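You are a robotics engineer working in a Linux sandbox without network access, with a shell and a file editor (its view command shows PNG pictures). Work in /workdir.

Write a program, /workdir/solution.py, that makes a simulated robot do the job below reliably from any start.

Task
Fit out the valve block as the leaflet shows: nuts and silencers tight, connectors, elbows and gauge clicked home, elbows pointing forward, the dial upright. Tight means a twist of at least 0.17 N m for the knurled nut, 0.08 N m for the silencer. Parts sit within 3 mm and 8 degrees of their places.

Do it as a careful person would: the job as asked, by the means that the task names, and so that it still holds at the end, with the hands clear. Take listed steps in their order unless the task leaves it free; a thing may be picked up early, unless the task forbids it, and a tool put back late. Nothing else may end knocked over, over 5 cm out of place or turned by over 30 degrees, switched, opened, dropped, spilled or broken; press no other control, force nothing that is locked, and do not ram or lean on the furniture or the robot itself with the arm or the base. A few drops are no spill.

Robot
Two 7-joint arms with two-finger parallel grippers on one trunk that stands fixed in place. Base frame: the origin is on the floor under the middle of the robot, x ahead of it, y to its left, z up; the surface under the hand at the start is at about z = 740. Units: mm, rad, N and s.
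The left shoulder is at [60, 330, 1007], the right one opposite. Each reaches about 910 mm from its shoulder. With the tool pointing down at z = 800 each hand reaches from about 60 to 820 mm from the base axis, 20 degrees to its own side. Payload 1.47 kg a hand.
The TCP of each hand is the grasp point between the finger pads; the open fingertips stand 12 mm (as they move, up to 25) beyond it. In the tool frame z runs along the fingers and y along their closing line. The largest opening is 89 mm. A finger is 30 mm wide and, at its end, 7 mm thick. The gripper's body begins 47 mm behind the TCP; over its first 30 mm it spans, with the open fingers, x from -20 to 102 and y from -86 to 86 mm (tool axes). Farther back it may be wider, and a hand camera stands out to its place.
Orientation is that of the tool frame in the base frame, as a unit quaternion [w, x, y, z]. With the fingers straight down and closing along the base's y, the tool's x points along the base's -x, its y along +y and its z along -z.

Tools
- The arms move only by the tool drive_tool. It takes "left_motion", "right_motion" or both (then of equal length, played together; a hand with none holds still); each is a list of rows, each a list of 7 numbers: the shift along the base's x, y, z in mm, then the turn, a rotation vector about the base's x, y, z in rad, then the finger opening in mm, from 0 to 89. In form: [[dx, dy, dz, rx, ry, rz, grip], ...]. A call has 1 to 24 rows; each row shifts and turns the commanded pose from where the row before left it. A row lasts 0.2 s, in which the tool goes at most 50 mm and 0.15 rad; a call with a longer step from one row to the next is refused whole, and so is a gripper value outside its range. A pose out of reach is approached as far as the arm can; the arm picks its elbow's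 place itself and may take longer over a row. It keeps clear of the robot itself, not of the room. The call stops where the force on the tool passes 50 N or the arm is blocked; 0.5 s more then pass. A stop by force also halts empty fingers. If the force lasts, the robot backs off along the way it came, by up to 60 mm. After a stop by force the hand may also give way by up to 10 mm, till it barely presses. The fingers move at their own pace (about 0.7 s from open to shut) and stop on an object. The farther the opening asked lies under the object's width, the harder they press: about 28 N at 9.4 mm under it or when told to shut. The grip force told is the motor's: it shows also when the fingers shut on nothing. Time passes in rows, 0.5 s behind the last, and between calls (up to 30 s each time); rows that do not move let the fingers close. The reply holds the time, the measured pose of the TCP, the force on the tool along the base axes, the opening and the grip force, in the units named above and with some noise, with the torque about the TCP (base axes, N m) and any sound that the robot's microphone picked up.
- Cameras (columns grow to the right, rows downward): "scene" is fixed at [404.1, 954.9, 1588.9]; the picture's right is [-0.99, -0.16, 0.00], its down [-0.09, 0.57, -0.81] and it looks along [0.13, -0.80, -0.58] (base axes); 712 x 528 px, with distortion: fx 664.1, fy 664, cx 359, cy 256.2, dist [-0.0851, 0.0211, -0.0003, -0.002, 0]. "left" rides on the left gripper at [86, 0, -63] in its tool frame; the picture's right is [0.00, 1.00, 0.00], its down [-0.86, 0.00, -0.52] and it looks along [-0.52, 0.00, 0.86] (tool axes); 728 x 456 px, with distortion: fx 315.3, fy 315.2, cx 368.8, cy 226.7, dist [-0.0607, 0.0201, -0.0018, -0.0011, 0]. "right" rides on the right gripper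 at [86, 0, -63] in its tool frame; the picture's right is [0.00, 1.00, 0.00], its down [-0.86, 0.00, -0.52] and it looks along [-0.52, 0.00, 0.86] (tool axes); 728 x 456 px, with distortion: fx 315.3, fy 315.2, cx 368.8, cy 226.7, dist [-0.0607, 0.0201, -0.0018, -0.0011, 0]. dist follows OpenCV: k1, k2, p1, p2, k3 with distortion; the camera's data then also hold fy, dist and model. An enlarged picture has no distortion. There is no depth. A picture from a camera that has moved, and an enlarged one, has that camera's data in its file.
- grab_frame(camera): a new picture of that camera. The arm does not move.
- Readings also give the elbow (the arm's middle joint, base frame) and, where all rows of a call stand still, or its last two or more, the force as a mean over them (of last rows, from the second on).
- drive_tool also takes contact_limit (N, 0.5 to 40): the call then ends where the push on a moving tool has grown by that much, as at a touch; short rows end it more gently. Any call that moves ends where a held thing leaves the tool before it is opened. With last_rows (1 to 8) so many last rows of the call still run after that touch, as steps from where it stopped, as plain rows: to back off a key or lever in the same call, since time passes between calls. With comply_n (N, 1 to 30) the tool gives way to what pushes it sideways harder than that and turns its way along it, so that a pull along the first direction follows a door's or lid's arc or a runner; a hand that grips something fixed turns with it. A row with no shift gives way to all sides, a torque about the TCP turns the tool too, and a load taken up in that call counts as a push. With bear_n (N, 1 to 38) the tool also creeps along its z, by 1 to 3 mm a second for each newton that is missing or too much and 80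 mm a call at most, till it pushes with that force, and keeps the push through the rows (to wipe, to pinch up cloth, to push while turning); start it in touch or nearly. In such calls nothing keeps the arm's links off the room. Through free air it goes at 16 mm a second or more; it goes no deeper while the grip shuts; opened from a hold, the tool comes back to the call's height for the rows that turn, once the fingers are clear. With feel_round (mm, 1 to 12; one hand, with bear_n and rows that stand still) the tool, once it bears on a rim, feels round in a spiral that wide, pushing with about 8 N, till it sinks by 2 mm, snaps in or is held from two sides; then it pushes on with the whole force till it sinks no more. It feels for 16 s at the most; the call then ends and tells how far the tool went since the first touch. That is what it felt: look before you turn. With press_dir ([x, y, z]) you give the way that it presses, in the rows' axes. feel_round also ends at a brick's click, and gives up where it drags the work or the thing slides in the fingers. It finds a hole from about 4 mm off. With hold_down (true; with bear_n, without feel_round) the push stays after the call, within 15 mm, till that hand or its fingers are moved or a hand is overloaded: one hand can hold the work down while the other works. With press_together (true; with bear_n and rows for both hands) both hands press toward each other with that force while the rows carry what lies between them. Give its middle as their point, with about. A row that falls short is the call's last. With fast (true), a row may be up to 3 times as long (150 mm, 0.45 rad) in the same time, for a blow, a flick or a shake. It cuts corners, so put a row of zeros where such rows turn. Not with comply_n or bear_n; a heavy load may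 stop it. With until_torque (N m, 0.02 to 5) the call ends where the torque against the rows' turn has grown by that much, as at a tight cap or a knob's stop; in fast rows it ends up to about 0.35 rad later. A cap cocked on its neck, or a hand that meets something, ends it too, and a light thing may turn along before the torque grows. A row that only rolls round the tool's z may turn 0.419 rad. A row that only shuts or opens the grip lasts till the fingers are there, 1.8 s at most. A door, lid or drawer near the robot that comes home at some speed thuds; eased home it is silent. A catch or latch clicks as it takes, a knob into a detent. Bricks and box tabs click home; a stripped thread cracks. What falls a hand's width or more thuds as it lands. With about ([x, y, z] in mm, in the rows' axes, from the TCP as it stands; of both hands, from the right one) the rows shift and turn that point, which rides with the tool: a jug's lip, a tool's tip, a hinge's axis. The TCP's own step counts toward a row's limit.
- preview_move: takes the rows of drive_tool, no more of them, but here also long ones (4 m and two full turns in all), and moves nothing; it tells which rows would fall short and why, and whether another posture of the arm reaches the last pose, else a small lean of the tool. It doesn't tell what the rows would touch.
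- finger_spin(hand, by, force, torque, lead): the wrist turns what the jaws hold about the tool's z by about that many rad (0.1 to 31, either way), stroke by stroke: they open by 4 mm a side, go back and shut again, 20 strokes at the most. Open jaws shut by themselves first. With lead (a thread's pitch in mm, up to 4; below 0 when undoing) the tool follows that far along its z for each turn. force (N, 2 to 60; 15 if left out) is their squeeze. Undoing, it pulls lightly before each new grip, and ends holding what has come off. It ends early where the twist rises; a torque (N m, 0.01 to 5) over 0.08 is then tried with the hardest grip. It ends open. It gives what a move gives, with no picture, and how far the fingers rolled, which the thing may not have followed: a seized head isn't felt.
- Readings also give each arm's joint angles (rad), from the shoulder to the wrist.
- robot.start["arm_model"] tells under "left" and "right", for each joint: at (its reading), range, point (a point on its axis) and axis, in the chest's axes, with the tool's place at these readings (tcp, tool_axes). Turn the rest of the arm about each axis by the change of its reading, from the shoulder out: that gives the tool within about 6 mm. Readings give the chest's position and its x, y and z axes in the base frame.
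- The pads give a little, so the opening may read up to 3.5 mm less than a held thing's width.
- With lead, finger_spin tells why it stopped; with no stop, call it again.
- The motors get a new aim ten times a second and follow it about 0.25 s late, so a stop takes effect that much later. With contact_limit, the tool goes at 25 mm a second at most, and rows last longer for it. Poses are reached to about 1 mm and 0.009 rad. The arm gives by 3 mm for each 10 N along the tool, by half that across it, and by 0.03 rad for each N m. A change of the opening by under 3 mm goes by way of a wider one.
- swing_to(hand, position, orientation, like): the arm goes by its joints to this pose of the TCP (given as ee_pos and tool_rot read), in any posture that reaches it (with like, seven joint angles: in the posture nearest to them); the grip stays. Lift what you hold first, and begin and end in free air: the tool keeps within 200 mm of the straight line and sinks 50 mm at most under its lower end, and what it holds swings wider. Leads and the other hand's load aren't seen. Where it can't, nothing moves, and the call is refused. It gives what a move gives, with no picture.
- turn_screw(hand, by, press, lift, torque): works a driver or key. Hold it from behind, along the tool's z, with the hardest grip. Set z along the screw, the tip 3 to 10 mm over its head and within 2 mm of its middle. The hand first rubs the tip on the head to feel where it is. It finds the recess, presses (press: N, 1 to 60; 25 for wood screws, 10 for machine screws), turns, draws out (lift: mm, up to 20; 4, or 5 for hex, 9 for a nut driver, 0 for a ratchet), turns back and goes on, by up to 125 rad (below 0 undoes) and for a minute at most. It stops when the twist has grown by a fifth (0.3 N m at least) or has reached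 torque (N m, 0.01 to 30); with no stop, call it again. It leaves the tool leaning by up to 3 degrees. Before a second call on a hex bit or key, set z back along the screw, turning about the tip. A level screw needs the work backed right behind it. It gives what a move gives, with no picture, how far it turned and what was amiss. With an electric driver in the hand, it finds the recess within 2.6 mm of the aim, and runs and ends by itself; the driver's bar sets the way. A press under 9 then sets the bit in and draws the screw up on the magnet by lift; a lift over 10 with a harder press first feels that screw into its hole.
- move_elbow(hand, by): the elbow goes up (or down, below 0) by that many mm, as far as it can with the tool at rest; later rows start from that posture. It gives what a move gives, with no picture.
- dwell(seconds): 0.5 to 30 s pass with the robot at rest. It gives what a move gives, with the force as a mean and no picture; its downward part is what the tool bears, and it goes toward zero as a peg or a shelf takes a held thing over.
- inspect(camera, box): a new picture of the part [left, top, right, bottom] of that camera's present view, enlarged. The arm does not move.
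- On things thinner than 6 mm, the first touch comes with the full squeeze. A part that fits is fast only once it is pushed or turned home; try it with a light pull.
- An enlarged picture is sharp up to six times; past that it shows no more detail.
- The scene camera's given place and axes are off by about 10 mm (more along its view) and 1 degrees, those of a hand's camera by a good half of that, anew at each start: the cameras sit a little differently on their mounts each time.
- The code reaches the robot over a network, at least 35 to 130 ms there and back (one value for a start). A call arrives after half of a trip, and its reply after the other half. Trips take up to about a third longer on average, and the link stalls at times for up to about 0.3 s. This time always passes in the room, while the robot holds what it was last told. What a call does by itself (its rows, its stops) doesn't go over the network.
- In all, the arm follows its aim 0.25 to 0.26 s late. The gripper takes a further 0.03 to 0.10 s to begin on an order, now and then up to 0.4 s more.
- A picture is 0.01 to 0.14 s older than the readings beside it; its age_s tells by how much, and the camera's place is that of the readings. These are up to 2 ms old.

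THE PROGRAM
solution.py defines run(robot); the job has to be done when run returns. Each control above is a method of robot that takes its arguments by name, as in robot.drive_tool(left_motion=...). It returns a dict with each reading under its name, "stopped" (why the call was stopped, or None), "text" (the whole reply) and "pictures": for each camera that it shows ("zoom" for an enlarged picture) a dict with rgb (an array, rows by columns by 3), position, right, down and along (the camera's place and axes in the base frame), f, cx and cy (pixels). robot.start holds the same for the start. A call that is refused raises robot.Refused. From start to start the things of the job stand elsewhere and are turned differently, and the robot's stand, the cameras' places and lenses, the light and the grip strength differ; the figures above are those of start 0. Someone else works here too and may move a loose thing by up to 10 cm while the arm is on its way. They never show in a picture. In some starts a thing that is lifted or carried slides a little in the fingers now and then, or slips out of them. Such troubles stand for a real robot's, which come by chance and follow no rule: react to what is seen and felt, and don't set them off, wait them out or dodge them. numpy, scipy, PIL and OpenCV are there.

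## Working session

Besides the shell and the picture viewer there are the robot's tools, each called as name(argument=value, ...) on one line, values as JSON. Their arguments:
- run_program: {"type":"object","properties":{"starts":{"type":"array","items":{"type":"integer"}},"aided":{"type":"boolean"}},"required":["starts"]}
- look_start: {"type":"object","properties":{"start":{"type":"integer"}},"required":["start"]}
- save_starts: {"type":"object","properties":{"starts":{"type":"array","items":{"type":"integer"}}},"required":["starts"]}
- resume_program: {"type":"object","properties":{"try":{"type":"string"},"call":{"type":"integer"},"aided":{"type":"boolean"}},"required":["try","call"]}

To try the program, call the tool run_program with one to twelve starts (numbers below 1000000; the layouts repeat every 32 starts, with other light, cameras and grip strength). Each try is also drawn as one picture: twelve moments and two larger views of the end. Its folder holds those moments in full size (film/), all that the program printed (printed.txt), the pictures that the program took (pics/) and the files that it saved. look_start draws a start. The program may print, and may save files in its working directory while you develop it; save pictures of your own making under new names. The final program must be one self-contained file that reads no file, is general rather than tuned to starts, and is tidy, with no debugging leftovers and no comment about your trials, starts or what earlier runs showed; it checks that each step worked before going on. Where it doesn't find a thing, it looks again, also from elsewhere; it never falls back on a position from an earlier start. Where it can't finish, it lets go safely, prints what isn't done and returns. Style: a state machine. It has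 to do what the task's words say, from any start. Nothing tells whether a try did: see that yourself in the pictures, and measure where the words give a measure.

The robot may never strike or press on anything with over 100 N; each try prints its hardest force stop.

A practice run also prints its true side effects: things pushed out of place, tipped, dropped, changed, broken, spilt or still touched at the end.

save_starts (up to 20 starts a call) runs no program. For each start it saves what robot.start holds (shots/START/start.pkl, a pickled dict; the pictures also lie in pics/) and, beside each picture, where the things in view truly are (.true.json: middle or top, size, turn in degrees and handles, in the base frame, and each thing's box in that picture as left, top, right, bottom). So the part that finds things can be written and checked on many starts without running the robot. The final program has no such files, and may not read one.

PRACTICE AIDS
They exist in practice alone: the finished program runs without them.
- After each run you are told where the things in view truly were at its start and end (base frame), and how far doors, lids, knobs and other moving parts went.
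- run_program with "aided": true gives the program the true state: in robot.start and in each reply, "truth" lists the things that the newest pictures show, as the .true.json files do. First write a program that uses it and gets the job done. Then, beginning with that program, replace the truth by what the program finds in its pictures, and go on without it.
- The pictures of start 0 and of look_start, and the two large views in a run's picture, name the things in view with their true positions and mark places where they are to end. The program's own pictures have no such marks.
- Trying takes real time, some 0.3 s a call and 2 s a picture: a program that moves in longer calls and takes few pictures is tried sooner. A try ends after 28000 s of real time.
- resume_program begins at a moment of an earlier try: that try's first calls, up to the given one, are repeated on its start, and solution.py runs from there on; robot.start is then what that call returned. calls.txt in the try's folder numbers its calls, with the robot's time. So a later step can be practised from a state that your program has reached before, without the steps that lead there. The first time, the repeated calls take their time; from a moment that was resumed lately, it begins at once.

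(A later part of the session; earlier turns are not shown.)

View /workdir/tmp/m.png

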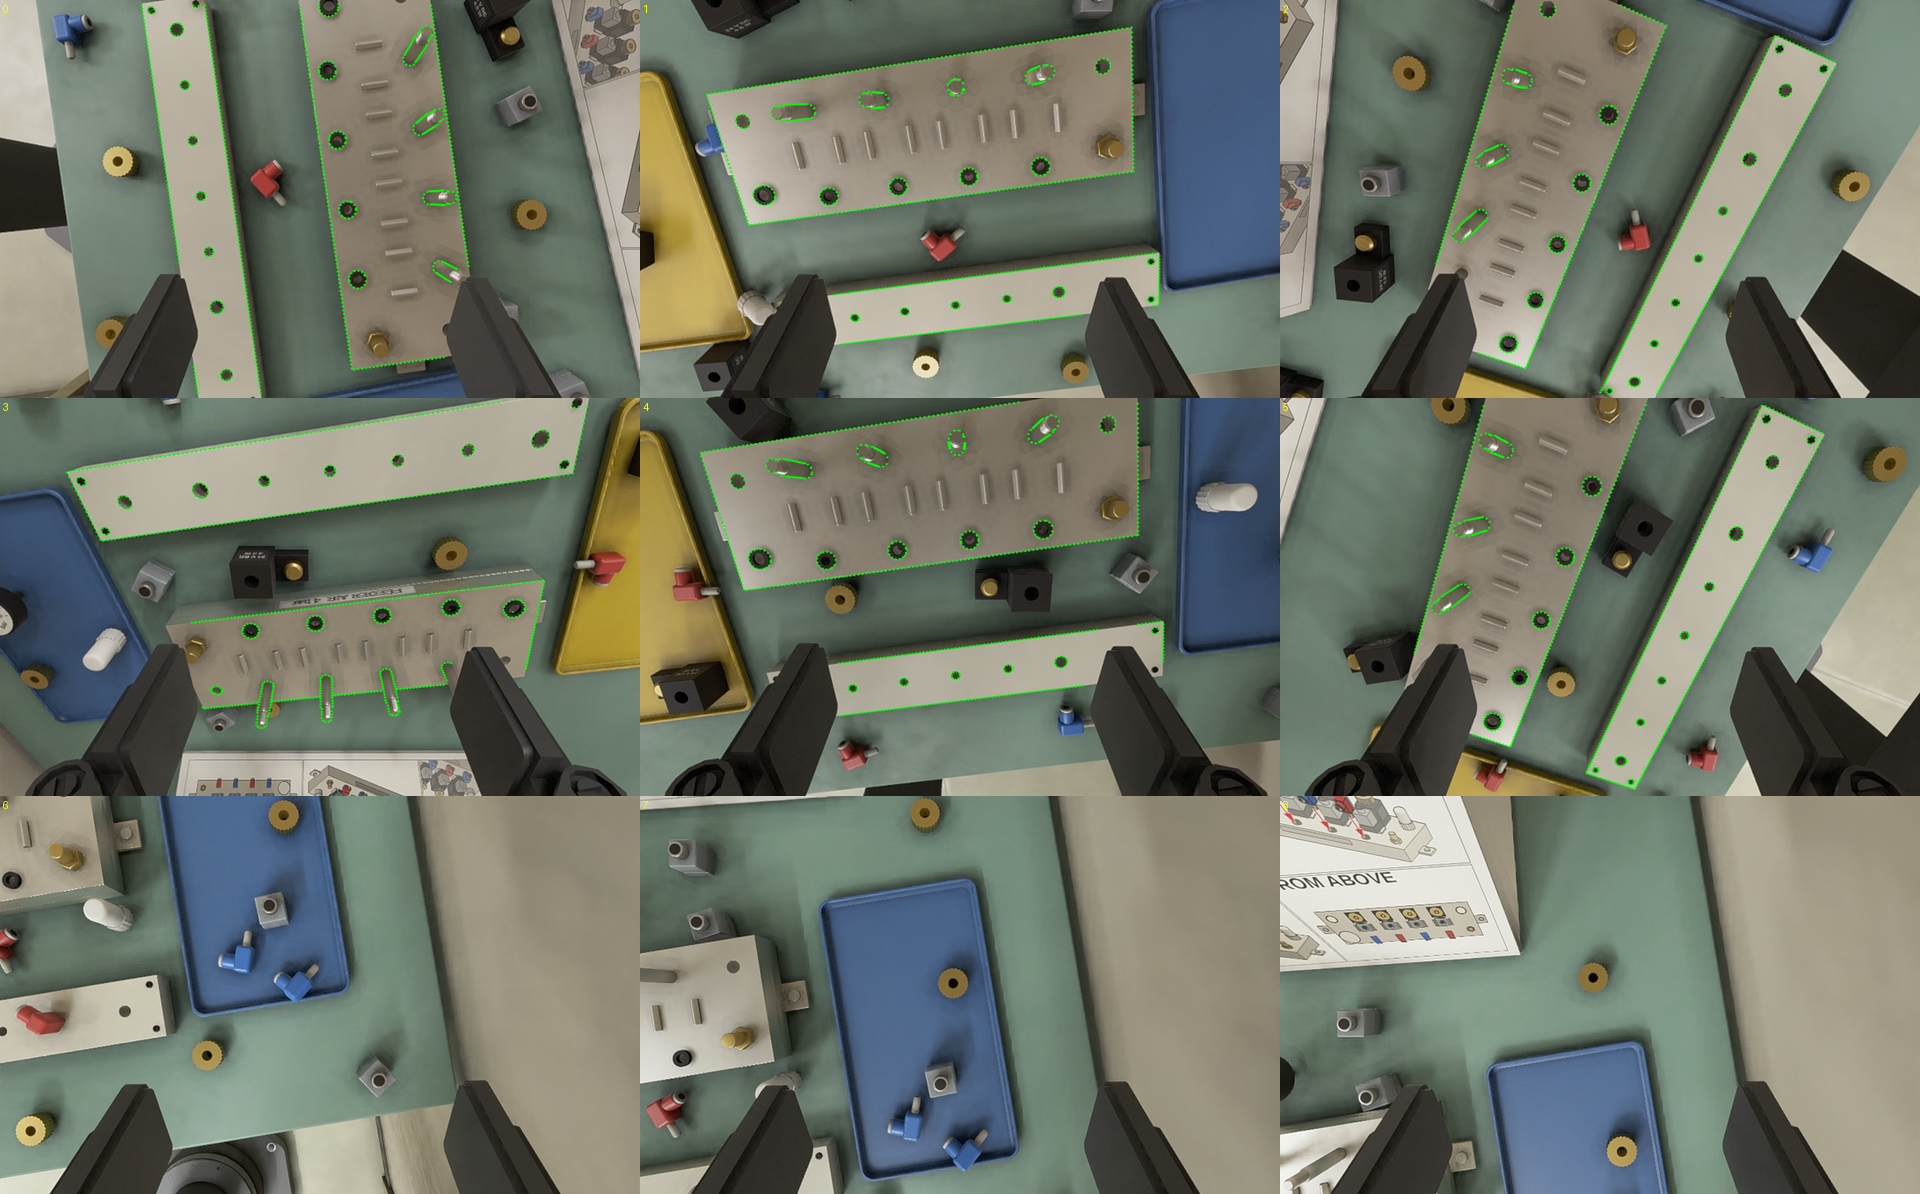

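```bash
cd /workdir; ls -la; ls -la src tmp data runs shots; wc -l src/*.py
```

```text
total 48
drwxr-xr-x 10 agent agent 4096 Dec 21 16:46 .
drwxr-xr-x 22 root  root  4096 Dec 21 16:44 ..
drwxr-xr-x  2 agent agent 4096 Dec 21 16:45 __pycache__
drwxr-xr-x  2 agent agent 4096 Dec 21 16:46 data
-rw-r--r--  1 agent agent  801 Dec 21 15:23 mont.py
drwxr-xr-x  2 agent agent 4096 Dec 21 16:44 pics
drwxr-xr-x 28 agent agent 4096 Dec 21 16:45 runs
drwxr-xr-x 18 agent agent 4096 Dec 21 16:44 shots
-rw-r--r--  1 agent agent   78 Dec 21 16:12 solution.py
drwxr-xr-x  2 agent agent 4096 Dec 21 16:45 src
drwxr-xr-x  3 agent agent 4096 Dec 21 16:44 start0
drwxr-xr-x  2 agent agent 4096 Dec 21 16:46 tmp
data:
total 87748
drwxr-xr-x  2 agent agent    4096 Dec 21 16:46 .
drwxr-xr-x 10 agent agent    4096 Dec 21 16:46 ..
-rw-r--r--  1 agent agent 7884552 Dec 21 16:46 0.pkl
-rw-r--r--  1 agent agent 8009332 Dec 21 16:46 10.pkl
-rw-r--r--  1 agent agent 7909949 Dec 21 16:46 11.pkl
-rw-r--r--  1 agent agent 8383654 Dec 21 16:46 2.pkl
-rw-r--r--  1 agent agent 8198339 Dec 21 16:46 3.pkl
-rw-r--r--  1 agent agent 8523496 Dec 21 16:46 4.pkl
-rw-r--r--  1 agent agent 8333396 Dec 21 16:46 5.pkl
-rw-r--r--  1 agent agent 8160817 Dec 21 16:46 6.pkl
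-rw-r--r--  1 agent agent 8287034 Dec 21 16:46 7.pkl
-rw-r--r--  1 agent agent 8294714 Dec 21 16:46 8.pkl
-rw-r--r--  1 agent agent 7837664 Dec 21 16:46 9.pkl

runs:
total 112
drwxr-xr-x 28 agent agent 4096 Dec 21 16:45 .
drwxr-xr-x 10 agent agent 4096 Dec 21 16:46 ..
drwxr-xr-x  3 agent agent 4096 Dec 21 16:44 002_start1
drwxr-xr-x  3 agent agent 4096 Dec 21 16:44 003_start1
drwxr-xr-x  2 agent agent 4096 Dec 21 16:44 004_start0
drwxr-xr-x  2 agent agent 4096 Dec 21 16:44 005_start0
drwxr-xr-x  2 agent agent 4096 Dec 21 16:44 005_start3
drwxr-xr-x  2 agent agent 4096 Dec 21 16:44 005_start4
drwxr-xr-x  2 agent agent 4096 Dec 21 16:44 006_start0
drwxr-xr-x  2 agent agent 4096 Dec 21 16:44 007_start0
drwxr-xr-x  2 agent agent 4096 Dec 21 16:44 007_start1
drwxr-xr-x  3 agent agent 4096 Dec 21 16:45 008_start1
drwxr-xr-x  2 agent agent 4096 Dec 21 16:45 009_start1
drwxr-xr-x  2 agent agent 4096 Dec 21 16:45 010_start1
drwxr-xr-x  2 agent agent 4096 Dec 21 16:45 011_start1
drwxr-xr-x  2 agent agent 4096 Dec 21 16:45 012_start2
drwxr-xr-x  2 agent agent 4096 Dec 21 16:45 013_start0
drwxr-xr-x  2 agent agent 4096 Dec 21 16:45 013_start1
drwxr-xr-x  2 agent agent 4096 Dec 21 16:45 013_start10
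drwxr-xr-x  2 agent agent 4096 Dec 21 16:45 013_start11
drwxr-xr-x  2 agent agent 4096 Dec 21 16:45 013_start2
drwxr-xr-x  2 agent agent 4096 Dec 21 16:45 013_start3
drwxr-xr-x  2 agent agent 4096 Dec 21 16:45 013_start4
drwxr-xr-x  2 agent agent 4096 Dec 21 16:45 013_start5
drwxr-xr-x  2 agent agent 4096 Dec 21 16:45 013_start6
drwxr-xr-x  2 agent agent 4096 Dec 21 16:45 013_start7
drwxr-xr-x  2 agent agent 4096 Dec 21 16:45 013_start8
drwxr-xr-x  2 agent agent 4096 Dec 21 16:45 013_start9

shots:
total 72
drwxr-xr-x 18 agent agent 4096 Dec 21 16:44 .
drwxr-xr-x 10 agent agent 4096 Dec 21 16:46 ..
drwxr-xr-x  3 agent agent 4096 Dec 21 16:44 0
drwxr-xr-x  3 agent agent 4096 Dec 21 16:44 1
drwxr-xr-x  3 agent agent 4096 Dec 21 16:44 10
drwxr-xr-x  3 agent agent 4096 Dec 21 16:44 11
drwxr-xr-x  3 agent agent 4096 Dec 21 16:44 12
drwxr-xr-x  3 agent agent 4096 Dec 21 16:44 13
drwxr-xr-x  3 agent agent 4096 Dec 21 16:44 14
drwxr-xr-x  3 agent agent 4096 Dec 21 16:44 15
drwxr-xr-x  3 agent agent 4096 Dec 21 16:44 2
drwxr-xr-x  3 agent agent 4096 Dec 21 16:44 3
drwxr-xr-x  3 agent agent 4096 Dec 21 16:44 4
drwxr-xr-x  3 agent agent 4096 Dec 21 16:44 5
drwxr-xr-x  3 agent agent 4096 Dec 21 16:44 6
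drwxr-xr-x  3 agent agent 4096 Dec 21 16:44 7
drwxr-xr-x  3 agent agent 4096 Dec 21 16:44 8
drwxr-xr-x  3 agent agent 4096 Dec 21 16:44 9

src:
total 88
drwxr-xr-x  2 agent agent 4096 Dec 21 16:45 .
drwxr-xr-x 10 agent agent 4096 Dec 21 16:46 ..
-rw-r--r--  1 agent agent 2475 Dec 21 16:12 a_head.py
-rw-r--r--  1 agent agent 3538 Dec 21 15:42 b_shape.py
-rw-r--r--  1 agent agent 2164 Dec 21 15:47 c_models.py
-rw-r--r--  1 agent agent 2036 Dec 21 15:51 c_parts.py
-rw-r--r--  1 agent agent 2022 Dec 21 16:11 d_hand.py
-rw-r--r--  1 agent agent 2809 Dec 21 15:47 e_view.py
-rw-r--r--  1 agent agent 7296 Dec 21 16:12 g_edges.py
-rw-r--r--  1 agent agent 1532 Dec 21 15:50 h_calib.py
-rw-r--r--  1 agent agent 4031 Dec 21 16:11 i_chain.py
-rw-r--r--  1 agent agent 2911 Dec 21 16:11 j_room.py
-rw-r--r--  1 agent agent 4178 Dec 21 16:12 k_arm.py
-rw-r--r--  1 agent agent 6202 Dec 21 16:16 m_pilot.py
-rw-r--r--  1 agent agent 2242 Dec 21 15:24 x0.py
-rw-r--r--  1 agent agent 3651 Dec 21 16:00 xe.py
-rw-r--r--  1 agent agent 3643 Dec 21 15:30 xk.py
-rw-r--r--  1 agent agent  103 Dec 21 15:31 xlog.py
-rw-r--r--  1 agent agent 2004 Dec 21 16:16 xs.py

tmp:
total 23328
drwxr-xr-x  2 agent agent    4096 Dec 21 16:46 .
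drwxr-xr-x 10 agent agent    4096 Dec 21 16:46 ..
-rw-r--r--  1 agent agent    2714 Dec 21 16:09 Fs.pkl
-rw-r--r--  1 agent agent     591 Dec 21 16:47 a.py
-rw-r--r--  1 agent agent    1329 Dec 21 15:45 arm.py
-rw-r--r--  1 agent agent    2918 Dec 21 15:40 ba.py
-rw-r--r--  1 agent agent    4093 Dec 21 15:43 blk.pkl
-rw-r--r--  1 agent agent     619 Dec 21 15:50 cal0.pkl
-rw-r--r--  1 agent agent     619 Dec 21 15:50 cal1.pkl
-rw-r--r--  1 agent agent    4885 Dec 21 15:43 core0.py
-rw-r--r--  1 agent agent    1859 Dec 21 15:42 fb.py
-rw-r--r--  1 agent agent    2560 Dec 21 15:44 fp.py
-rw-r--r--  1 agent agent    2060 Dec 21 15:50 fp2.py
-rw-r--r--  1 agent agent 3145659 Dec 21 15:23 left0.png
-rw-r--r--  1 agent agent 3144606 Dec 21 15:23 left1.png
-rw-r--r--  1 agent agent    1483 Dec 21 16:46 lib.py
-rw-r--r--  1 agent agent 2874993 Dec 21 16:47 m.png
-rw-r--r--  1 agent agent     204 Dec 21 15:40 m0.pkl
-rw-r--r--  1 agent agent 1284070 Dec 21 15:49 m2.png
-rw-r--r--  1 agent agent     799 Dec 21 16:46 prep.py
-rw-r--r--  1 agent agent 3013556 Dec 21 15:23 right0.png
-rw-r--r--  1 agent agent 2958362 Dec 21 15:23 right1.png
-rw-r--r--  1 agent agent 3702489 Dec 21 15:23 scene0.png
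-rw-r--r--  1 agent agent 3683914 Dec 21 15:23 scene1.png
   94 src/a_head.py
   83 src/b_shape.py
   41 src/c_models.py
   32 src/c_parts.py
   46 src/d_hand.py
   66 src/e_view.py
  137 src/g_edges.py
   31 src/h_calib.py
   70 src/i_chain.py
   56 src/j_room.py
   86 src/k_arm.py
  126 src/m_pilot.py
   42 src/x0.py
   55 src/xe.py
   63 src/xk.py
    3 src/xlog.py
   28 src/xs.py
 1059 total
```

```bash
cd /workdir; cat src/a_head.py src/b_shape.py src/c_models.py src/c_parts.py src/d_hand.py src/e_view.py
```

```text
"""Fits out the valve block as its leaflet shows.

The hand cameras are calibrated on the block and the rack, the loose parts are found by fitting
solid models to the pictures, and a state machine brings them to the block one by one, in the
leaflet's order. Lengths are in mm, angles in rad, poses are 4 x 4 matrices in the base frame.
"""
import functools
import itertools
import math
import re
from dataclasses import dataclass, field

import cv2
import numpy as np
from scipy.optimize import least_squares
from scipy.spatial import ConvexHull
from scipy.spatial.transform import Rotation

cv2.setNumThreads(1)

X, Y, Z = np.eye(3)


# ------------------------------------------------------------------------------------ poses

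def frame(rotation=None, position=(0, 0, 0)):
    pose = np.eye(4)
    if rotation is not None:
        pose[:3, :3] = rotation
    pose[:3, 3] = position
    return pose


def shift(x=0.0, y=0.0, z=0.0):
    return frame(position=(x, y, z))


def turn(vector):
    """The rotation about a rotation vector, as a pose."""
    return frame(cv2.Rodrigues(np.array(vector, float))[0])


def turn_of(pose):
    return Rotation.from_matrix(pose[..., :3, :3]).as_rotvec()


def inverse(pose):
    return frame(pose[:3, :3].T, -pose[:3, :3].T @ pose[:3, 3])


def apply(pose, points):
    return np.asarray(points) @ pose[:3, :3].T + pose[:3, 3]


def nudge(pose, step, centre):
    """The pose shifted by step[:3] and turned by step[3:] about a point."""
    return shift(*(centre + step[:3])) @ turn(step[3:]) @ shift(*-centre) @ pose


def raised(pose, height):
    return shift(z=height) @ pose


def norm(vectors):
    return np.linalg.norm(vectors, axis=-1)


def unit(vectors):
    return vectors / np.maximum(norm(vectors), 1e-9)[..., None]


def align(start, end):
    """The least rotation that takes one direction to another."""
    axis = np.cross(start, end)
    if norm(axis) < 1e-6:
        axis = np.cross(start, X if abs(start[0]) < 0.9 else Y)
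    return turn(unit(axis) * math.acos(np.clip(np.dot(start, end), -1, 1)))


def wrap(angle, period=2 * math.pi):
    return (angle + period / 2) % period - period / 2


def heading(vector):
    return math.atan2(vector[1], vector[0])


def sphere_points(count):
    k = np.arange(count) + 0.5
    height, around = 1 - 2 * k / count, k * math.pi * (3 - math.sqrt(5))
    radius = np.sqrt(1 - height ** 2)
    return np.stack([radius * np.cos(around), radius * np.sin(around), height], 1)


# ----------------------------------------------------------------------------------- shapes

class Solid:
    """A convex piece of one colour. Pieces of the same name show no edge where they meet."""

    def __init__(self, corners, colour, name=None):
        self.corners = np.asarray(corners, float)
        self.colour = colour
        self.name = name or colour
        self.hull = ConvexHull(self.corners)
        self.planes = np.unique(self.hull.equations.round(5), axis=0)


def box(x, y, z, bevel=0.0):
    """Corners of a box over three ranges, with rounded edges if a bevel is given."""
    limits = np.array([x, y, z], float)
    signs = np.array(list(itertools.product((-1, 1), repeat=3)))
    cores = limits.mean(1) + signs * ((limits[:, 1] - limits[:, 0]) / 2 - bevel)
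    if not bevel:
        return cores
    fan = unit(np.array(list(itertools.product((0, 1), repeat=3))[1:], float))
    return (cores[:, None] + bevel * signs[:, None] * fan).reshape(-1, 3)


def lathe(profile, at=(0, 0), sides=24):
    """Corners of a body turned about z, from its (radius, z) pairs."""
    around = np.arange(sides) * 2 * math.pi / sides
    return np.array([[at[0] + r * math.cos(a), at[1] + r * math.sin(a), z]
                     for r, z in profile for a in around])


def rod(radius, low, high, at=(0, 0), sides=24):
    return lathe([(radius, low), (radius, high)], at, sides)


def disc(radius, z, at=(0, 0), sides=24):
    """A mark on a level face: a hole's mouth or a dial."""
    return rod(radius, z - 0.04, z + 0.04, at, sides)


class Shape:
    """A rigid thing made of solids."""

    def __init__(self, solids):
        self.solids = solids
        self.corners = np.vstack([s.corners for s in solids])
        self.centre = (self.corners.min(0) + self.corners.max(0)) / 2
        self.radius = norm(self.corners - self.centre).max()
        self.planes = np.vstack([s.planes for s in solids]).astype(np.float32)
        self.starts = np.cumsum([0] + [len(s.planes) for s in solids[:-1]])
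        names = [s.name for s in solids]
        self.labels = np.array([names.index(n) for n in names] + [-1])

    def cast(self, eye, points):
        """For rays from the eye through points: the solid met first (or -1) and how far along."""
        slope = self.planes[:, :3] @ (points - eye).astype(np.float32).T
        slope[slope == 0] = 1e-9
        reach = -(self.planes[:, :3] @ eye.astype(np.float32) + self.planes[:, 3])[:, None] / slope
        enter = np.maximum.reduceat(np.where(slope < 0, reach, 0), self.starts)
        leave = np.minimum.reduceat(np.where(slope > 0, reach, np.inf), self.starts)
        enter[enter >= leave] = np.inf
        depth = enter.min(0)
        return np.where(np.isfinite(depth), enter.argmin(0), -1), depth

    def distances(self, points):
        """About how far each point lies outside each solid (below 0: inside)."""
        heights = self.planes[:, :3] @ points.astype(np.float32).T + self.planes[:, 3:]
        return np.maximum.reduceat(heights, self.starts)


def hidden(eye, points, blockers):
    """Which points one of the (shape, pose) pairs hides from the eye."""
    covered = np.zeros(len(points), bool)
    rays = unit(points - eye)
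    for shape, pose in blockers:
        towards = apply(pose, shape.centre) - eye
        near = ~covered & (norm(np.cross(rays, towards)) < shape.radius)
        if near.any():
            back = inverse(pose)
            covered[near] = shape.cast(apply(back, eye), apply(back, points[near]))[1] < 1
    return covered


# ------------------------------------------------------------------------- the workplace
# The block's frame lies in the middle of its top face, x to the back and y to the left.

BENCH_Z = 740.0
BLOCK_HEIGHT = 30.0
RACK_X, RACK_TOP = -150.0, -10.0
STATIONS = (81.0, 27.0, -27.0, -81.0)
STEM_X, PORT_X, PORT_HEIGHT = 28.0, -36.0, 3.0
SILENCER_PORTS = ((28.0, 130.0), (28.0, -130.0))
GAUGE_PORT = (-28.0, 130.0)
RACK_HOLES = ((135, 5.3), (90, 3.7), (45, 3.7), (0, 3.7), (-45, 3.7), (-90, 5.3), (-145, 4.7))
RACK_SCREWS = [(RACK_X + x, y) for x in (-18, 18) for y in (-168, 153)]


def fixture_shape():
    """The valve block and the rack, which are both screwed to the bench."""
    rack = (RACK_X - 25, RACK_X + 25), (-175, 160)
    solids = [Solid(box((-50, 50), (-150, 150), (-BLOCK_HEIGHT, -0.1)), None, "flank"),
              Solid(box((-50, 50), (-150, 150), (-0.1, 0)), "any", "block"),
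              Solid(box(*rack, (-BLOCK_HEIGHT, RACK_TOP - 0.1)), None, "flank"),
              Solid(box(*rack, (RACK_TOP - 0.1, RACK_TOP)), "any", "rack"),
              Solid(rod(7.5, 0, PORT_HEIGHT, GAUGE_PORT, 16), "any", "ring"),
              Solid(rod(9, 0, 7, (-28, -130), 8), None, "inlet"),
              Solid(rod(5.5, 0, 19, (-28, -130), 8), None, "inlet")]
    for y in STATIONS:
        solids += [Solid(rod(6.5, 0, PORT_HEIGHT, (PORT_X, y), 16), "any", "ring"),
                   Solid(rod(5, 0, 32, (STEM_X, y), 16), "any", "stem"),
                   Solid(lathe([(4, 31), (4, 44), (3, 45)], (STEM_X, y), 12), "any", "stem")]
    solids += [Solid(disc(5.15, 0, at, 16), "any", "hole") for at in SILENCER_PORTS]
    solids += [Solid(disc(r, RACK_TOP, (RACK_X, y), 16), "any", "hole") for y, r in RACK_HOLES]
    solids += [Solid(rod(2.7, RACK_TOP, RACK_TOP + 0.9, at, 12), "any", "screw") for at in RACK_SCREWS]
    return Shape(solids)


FIXTURE = fixture_shape()
FIXTURE_MARKS = np.array([(PORT_X, y, 2) for y in STATIONS] + [(*GAUGE_PORT, 2)]
                         + [(*at, 0) for at in SILENCER_PORTS]
                         + [(RACK_X, y, RACK_TOP) for y, _ in RACK_HOLES]
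                         + [(*at, RACK_TOP) for at in RACK_SCREWS])


# --------------------------------------------------------------------------------- the parts
# A part's frame lies where it meets its seat, with z up and its front towards -x.

def elbow_shape(colour):
    outlet = shift(z=14.6) @ turn(-math.pi / 2 * Y)
    return Shape([Solid(box((-7, 7), (-7, 7), (0, 22), 2.4), colour),
                  Solid(lathe([(3, 1), (3, -11.5), (2.1, -12.7)], sides=12), "pale", "stem"),
                  Solid(apply(outlet, lathe([(6.25, 5), (6.25, 16.4), (5.7, 17)], sides=16)), colour),
                  Solid(apply(outlet, rod(5.6, 16, 19.6, sides=16)), "pale", "collet"),
                  Solid(apply(outlet, disc(3, 19.7, sides=12)), "black")])


SILENCER = Shape([Solid(lathe([(4.65, 1), (4.65, -5.8), (3.65, -7)], sides=16), "white", "stub"),
                  Solid(rod(10.4, 0, 11.8), "white", "collar"),
                  Solid(lathe([(9, 5), (9, 33.2), (8.2, 35), (6.4, 35.8)]), "white")])
COIL = Shape([Solid(box((-15, 15), (-15, 15), (0, 34)), "black"),
              Solid(box((-42, -14), (-12, 12), (0, 12)), "black"),
              Solid(lathe([(7.4, 11), (7.4, 17.4), (6, 18.8)], (-30, 0), 16), "brass")])
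NUT = Shape([Solid(rod(12.25, 2.5, 12.9), "brass", "knurl"),
             Solid(rod(12.25, 12.9, 13), "brass"),
             Solid(rod(8, 0, 3, sides=12), "brass", "knurl"),
             Solid(disc(4.35, 13, sides=16), "any", "hole")])
CONNECTOR = Shape([Solid(box((-11, 11), (-11, 11), (0, 22), 0.6), "grey"),
                   Solid(lathe([(6, 21), (6, 28), (5.5, 28.6)], sides=16), "grey", "gland"),
                   Solid(disc(4.5, 28.7, sides=16), "black")])
GAUGE = Shape([Solid(lathe([(19, 0), (20, 1), (20, 14), (19, 15)], sides=32), "black"),
               Solid(rod(18, 15, 15.7, sides=32), "white"),
               Solid(lathe([(3.9, 1), (3.9, -18), (2.9, -19.3)], sides=12), "brass"),
               Solid(rod(1.5, 15, 16.2, sides=10), "black", "hub"),
               Solid(apply(turn(0.75 * math.pi * Z), box((-3, 13.5), (-0.45, 0.45), (15.8, 16))), "red")])


# ---------------------------------------------------------------------------------- the hand

CAMERA_IN_TOOL = frame(np.array([[0, -0.85603, -0.51693], [1, 0, 0], [0, -0.51693, 0.85603]]), (86, 0, -63))
WIDEST = 89.0


def fingertip(opening):
    """How far the fingertips stand beyond the TCP: they ride on links 55 mm long."""
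    return math.sqrt(55 ** 2 - (opening / 2 - 9) ** 2) - 30


def finger_pieces(opening):
    """Corners of the pads, their backs and the links, in the tool frame."""
    tip, gap = fingertip(opening), opening / 2
    knee_y, knee_z = 51 + 0.44 * opening, -35 - 0.35 * opening
    link = [(x, y, z) for x in (-13, 13) for y, z in
            ((gap + 3, tip - 46), (gap + 13, tip - 39), (knee_y, knee_z + 2), (knee_y, knee_z - 6), (30, -85))]
    left = [box((-15, 15), (gap, gap + 7), (tip - 40, tip)),
            box((-8, 8), (gap + 6, gap + 13), (tip - 46, tip - 7.5)), np.array(link)]
    return left + [piece * (1, -1, 1) for piece in left]


HAND_BODY = [np.vstack([box((-25, 25), (-50, 50), (-48, -47)), box((-36, 36), (-46, 46), (-150, -120))]),
             rod(39, -215, -150, sides=8),
             box((-56, -30), (-18, 18), (-122, -79)),
             box((72, 107), (-15, 15), (-97, -57)),
             np.vstack([box((30, 40), (-8, 8), (-128, -114)), box((72, 82), (-8, 8), (-97, -83))])]


def skin(pieces, spacing):
    """Points along the edges and across the faces of convex pieces."""
    points = []
    for corners in pieces:
        triangles = corners[ConvexHull(corners).simplices]
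        for start, end in zip(triangles.reshape(-1, 3), np.roll(triangles, 1, 1).reshape(-1, 3)):
            points.append(np.linspace(start, end, int(norm(end - start) / spacing) + 2))
    points = np.vstack(pieces + points)
    return points[np.unique((points / (0.8 * spacing)).round(), axis=0, return_index=True)[1]]


@functools.lru_cache(None)
def hand_points(opening):
    """Points all over the hand, widely spaced."""
    return skin(finger_pieces(opening) + HAND_BODY, 22)


# ----------------------------------------------------------------------------------- pictures

class View:
    """A picture without distortion, and the pose of the camera that took it."""

    def __init__(self, picture, hand, mount, opening):
        self.rgb = picture["rgb"]
        self.hand = hand
        self.focal = float(picture["f"])
        self.middle = np.array([picture["cx"], picture["cy"]], float)
        self.size = np.array(self.rgb.shape[1::-1])
        axes = np.stack([picture["right"], picture["down"], picture["along"]], 1)
        self.told = frame(Rotation.from_matrix(axes).as_matrix(), picture["position"])
        self.opening = opening
        self.set_mount(mount)

    def set_mount(self, mount):
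        """mount: where the camera truly sits, seen from where it is said to sit."""
        self.pose = self.told @ mount
        self.tool = self.told @ inverse(CAMERA_IN_TOOL)
        self.clear = np.ones(self.rgb.shape[:2], np.uint8)
        for piece in finger_pieces(self.opening):
            grown = piece + 1.5 * np.sign(piece - piece.mean(0))
            seen = apply(inverse(self.pose) @ self.tool, grown)
            seen[:, 2] = np.maximum(seen[:, 2], 15)
            outline = cv2.convexHull((seen[:, :2] / seen[:, 2:] * self.focal + self.middle).astype(np.int32))
            cv2.fillConvexPoly(self.clear, outline, 0)

    @property
    def eye(self):
        return self.pose[:3, 3]

    def project(self, points):
        seen = apply(inverse(self.pose), points)
        return seen[..., :2] / np.maximum(seen[..., 2:], 1.0) * self.focal + self.middle

    def rays(self, pixels):
        flat = (np.asarray(pixels, float) - self.middle) / self.focal
        return np.concatenate([flat, np.ones_like(flat[..., :1])], -1) @ self.pose[:3, :3].T

    def on_level(self, pixels, z):
        rays = self.rays(pixels)
        return self.eye + rays * ((z - self.eye[2]) / np.minimum(rays[..., 2:], -1e-3))

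    def scale_at(self, point):
        """Pixels to the mm."""
        return self.focal / max((point - self.eye) @ self.pose[:3, 2], 1.0)

    def shows(self, pixels, margin=0, past_fingers=True):
        inside = ((pixels >= margin) & (pixels < self.size - 1 - margin)).all(-1)
        if past_fingers:
            u, v = np.moveaxis(np.clip(pixels, 0, self.size - 1).astype(int), -1, 0)
            inside &= self.clear[v, u] > 0
        return inside

    def sample(self, image, points, outside=0):
        """An image of this view at a 2D array of points in space."""
        return cv2.remap(image, self.project(points).astype(np.float32), None, cv2.INTER_LINEAR,
                         borderValue=outside)


def level_grid(xs, ys, z):
    x, y = np.meshgrid(xs, ys, indexing="ij")
    return np.stack([x, y, np.full_like(x, z, dtype=float)], -1)
```

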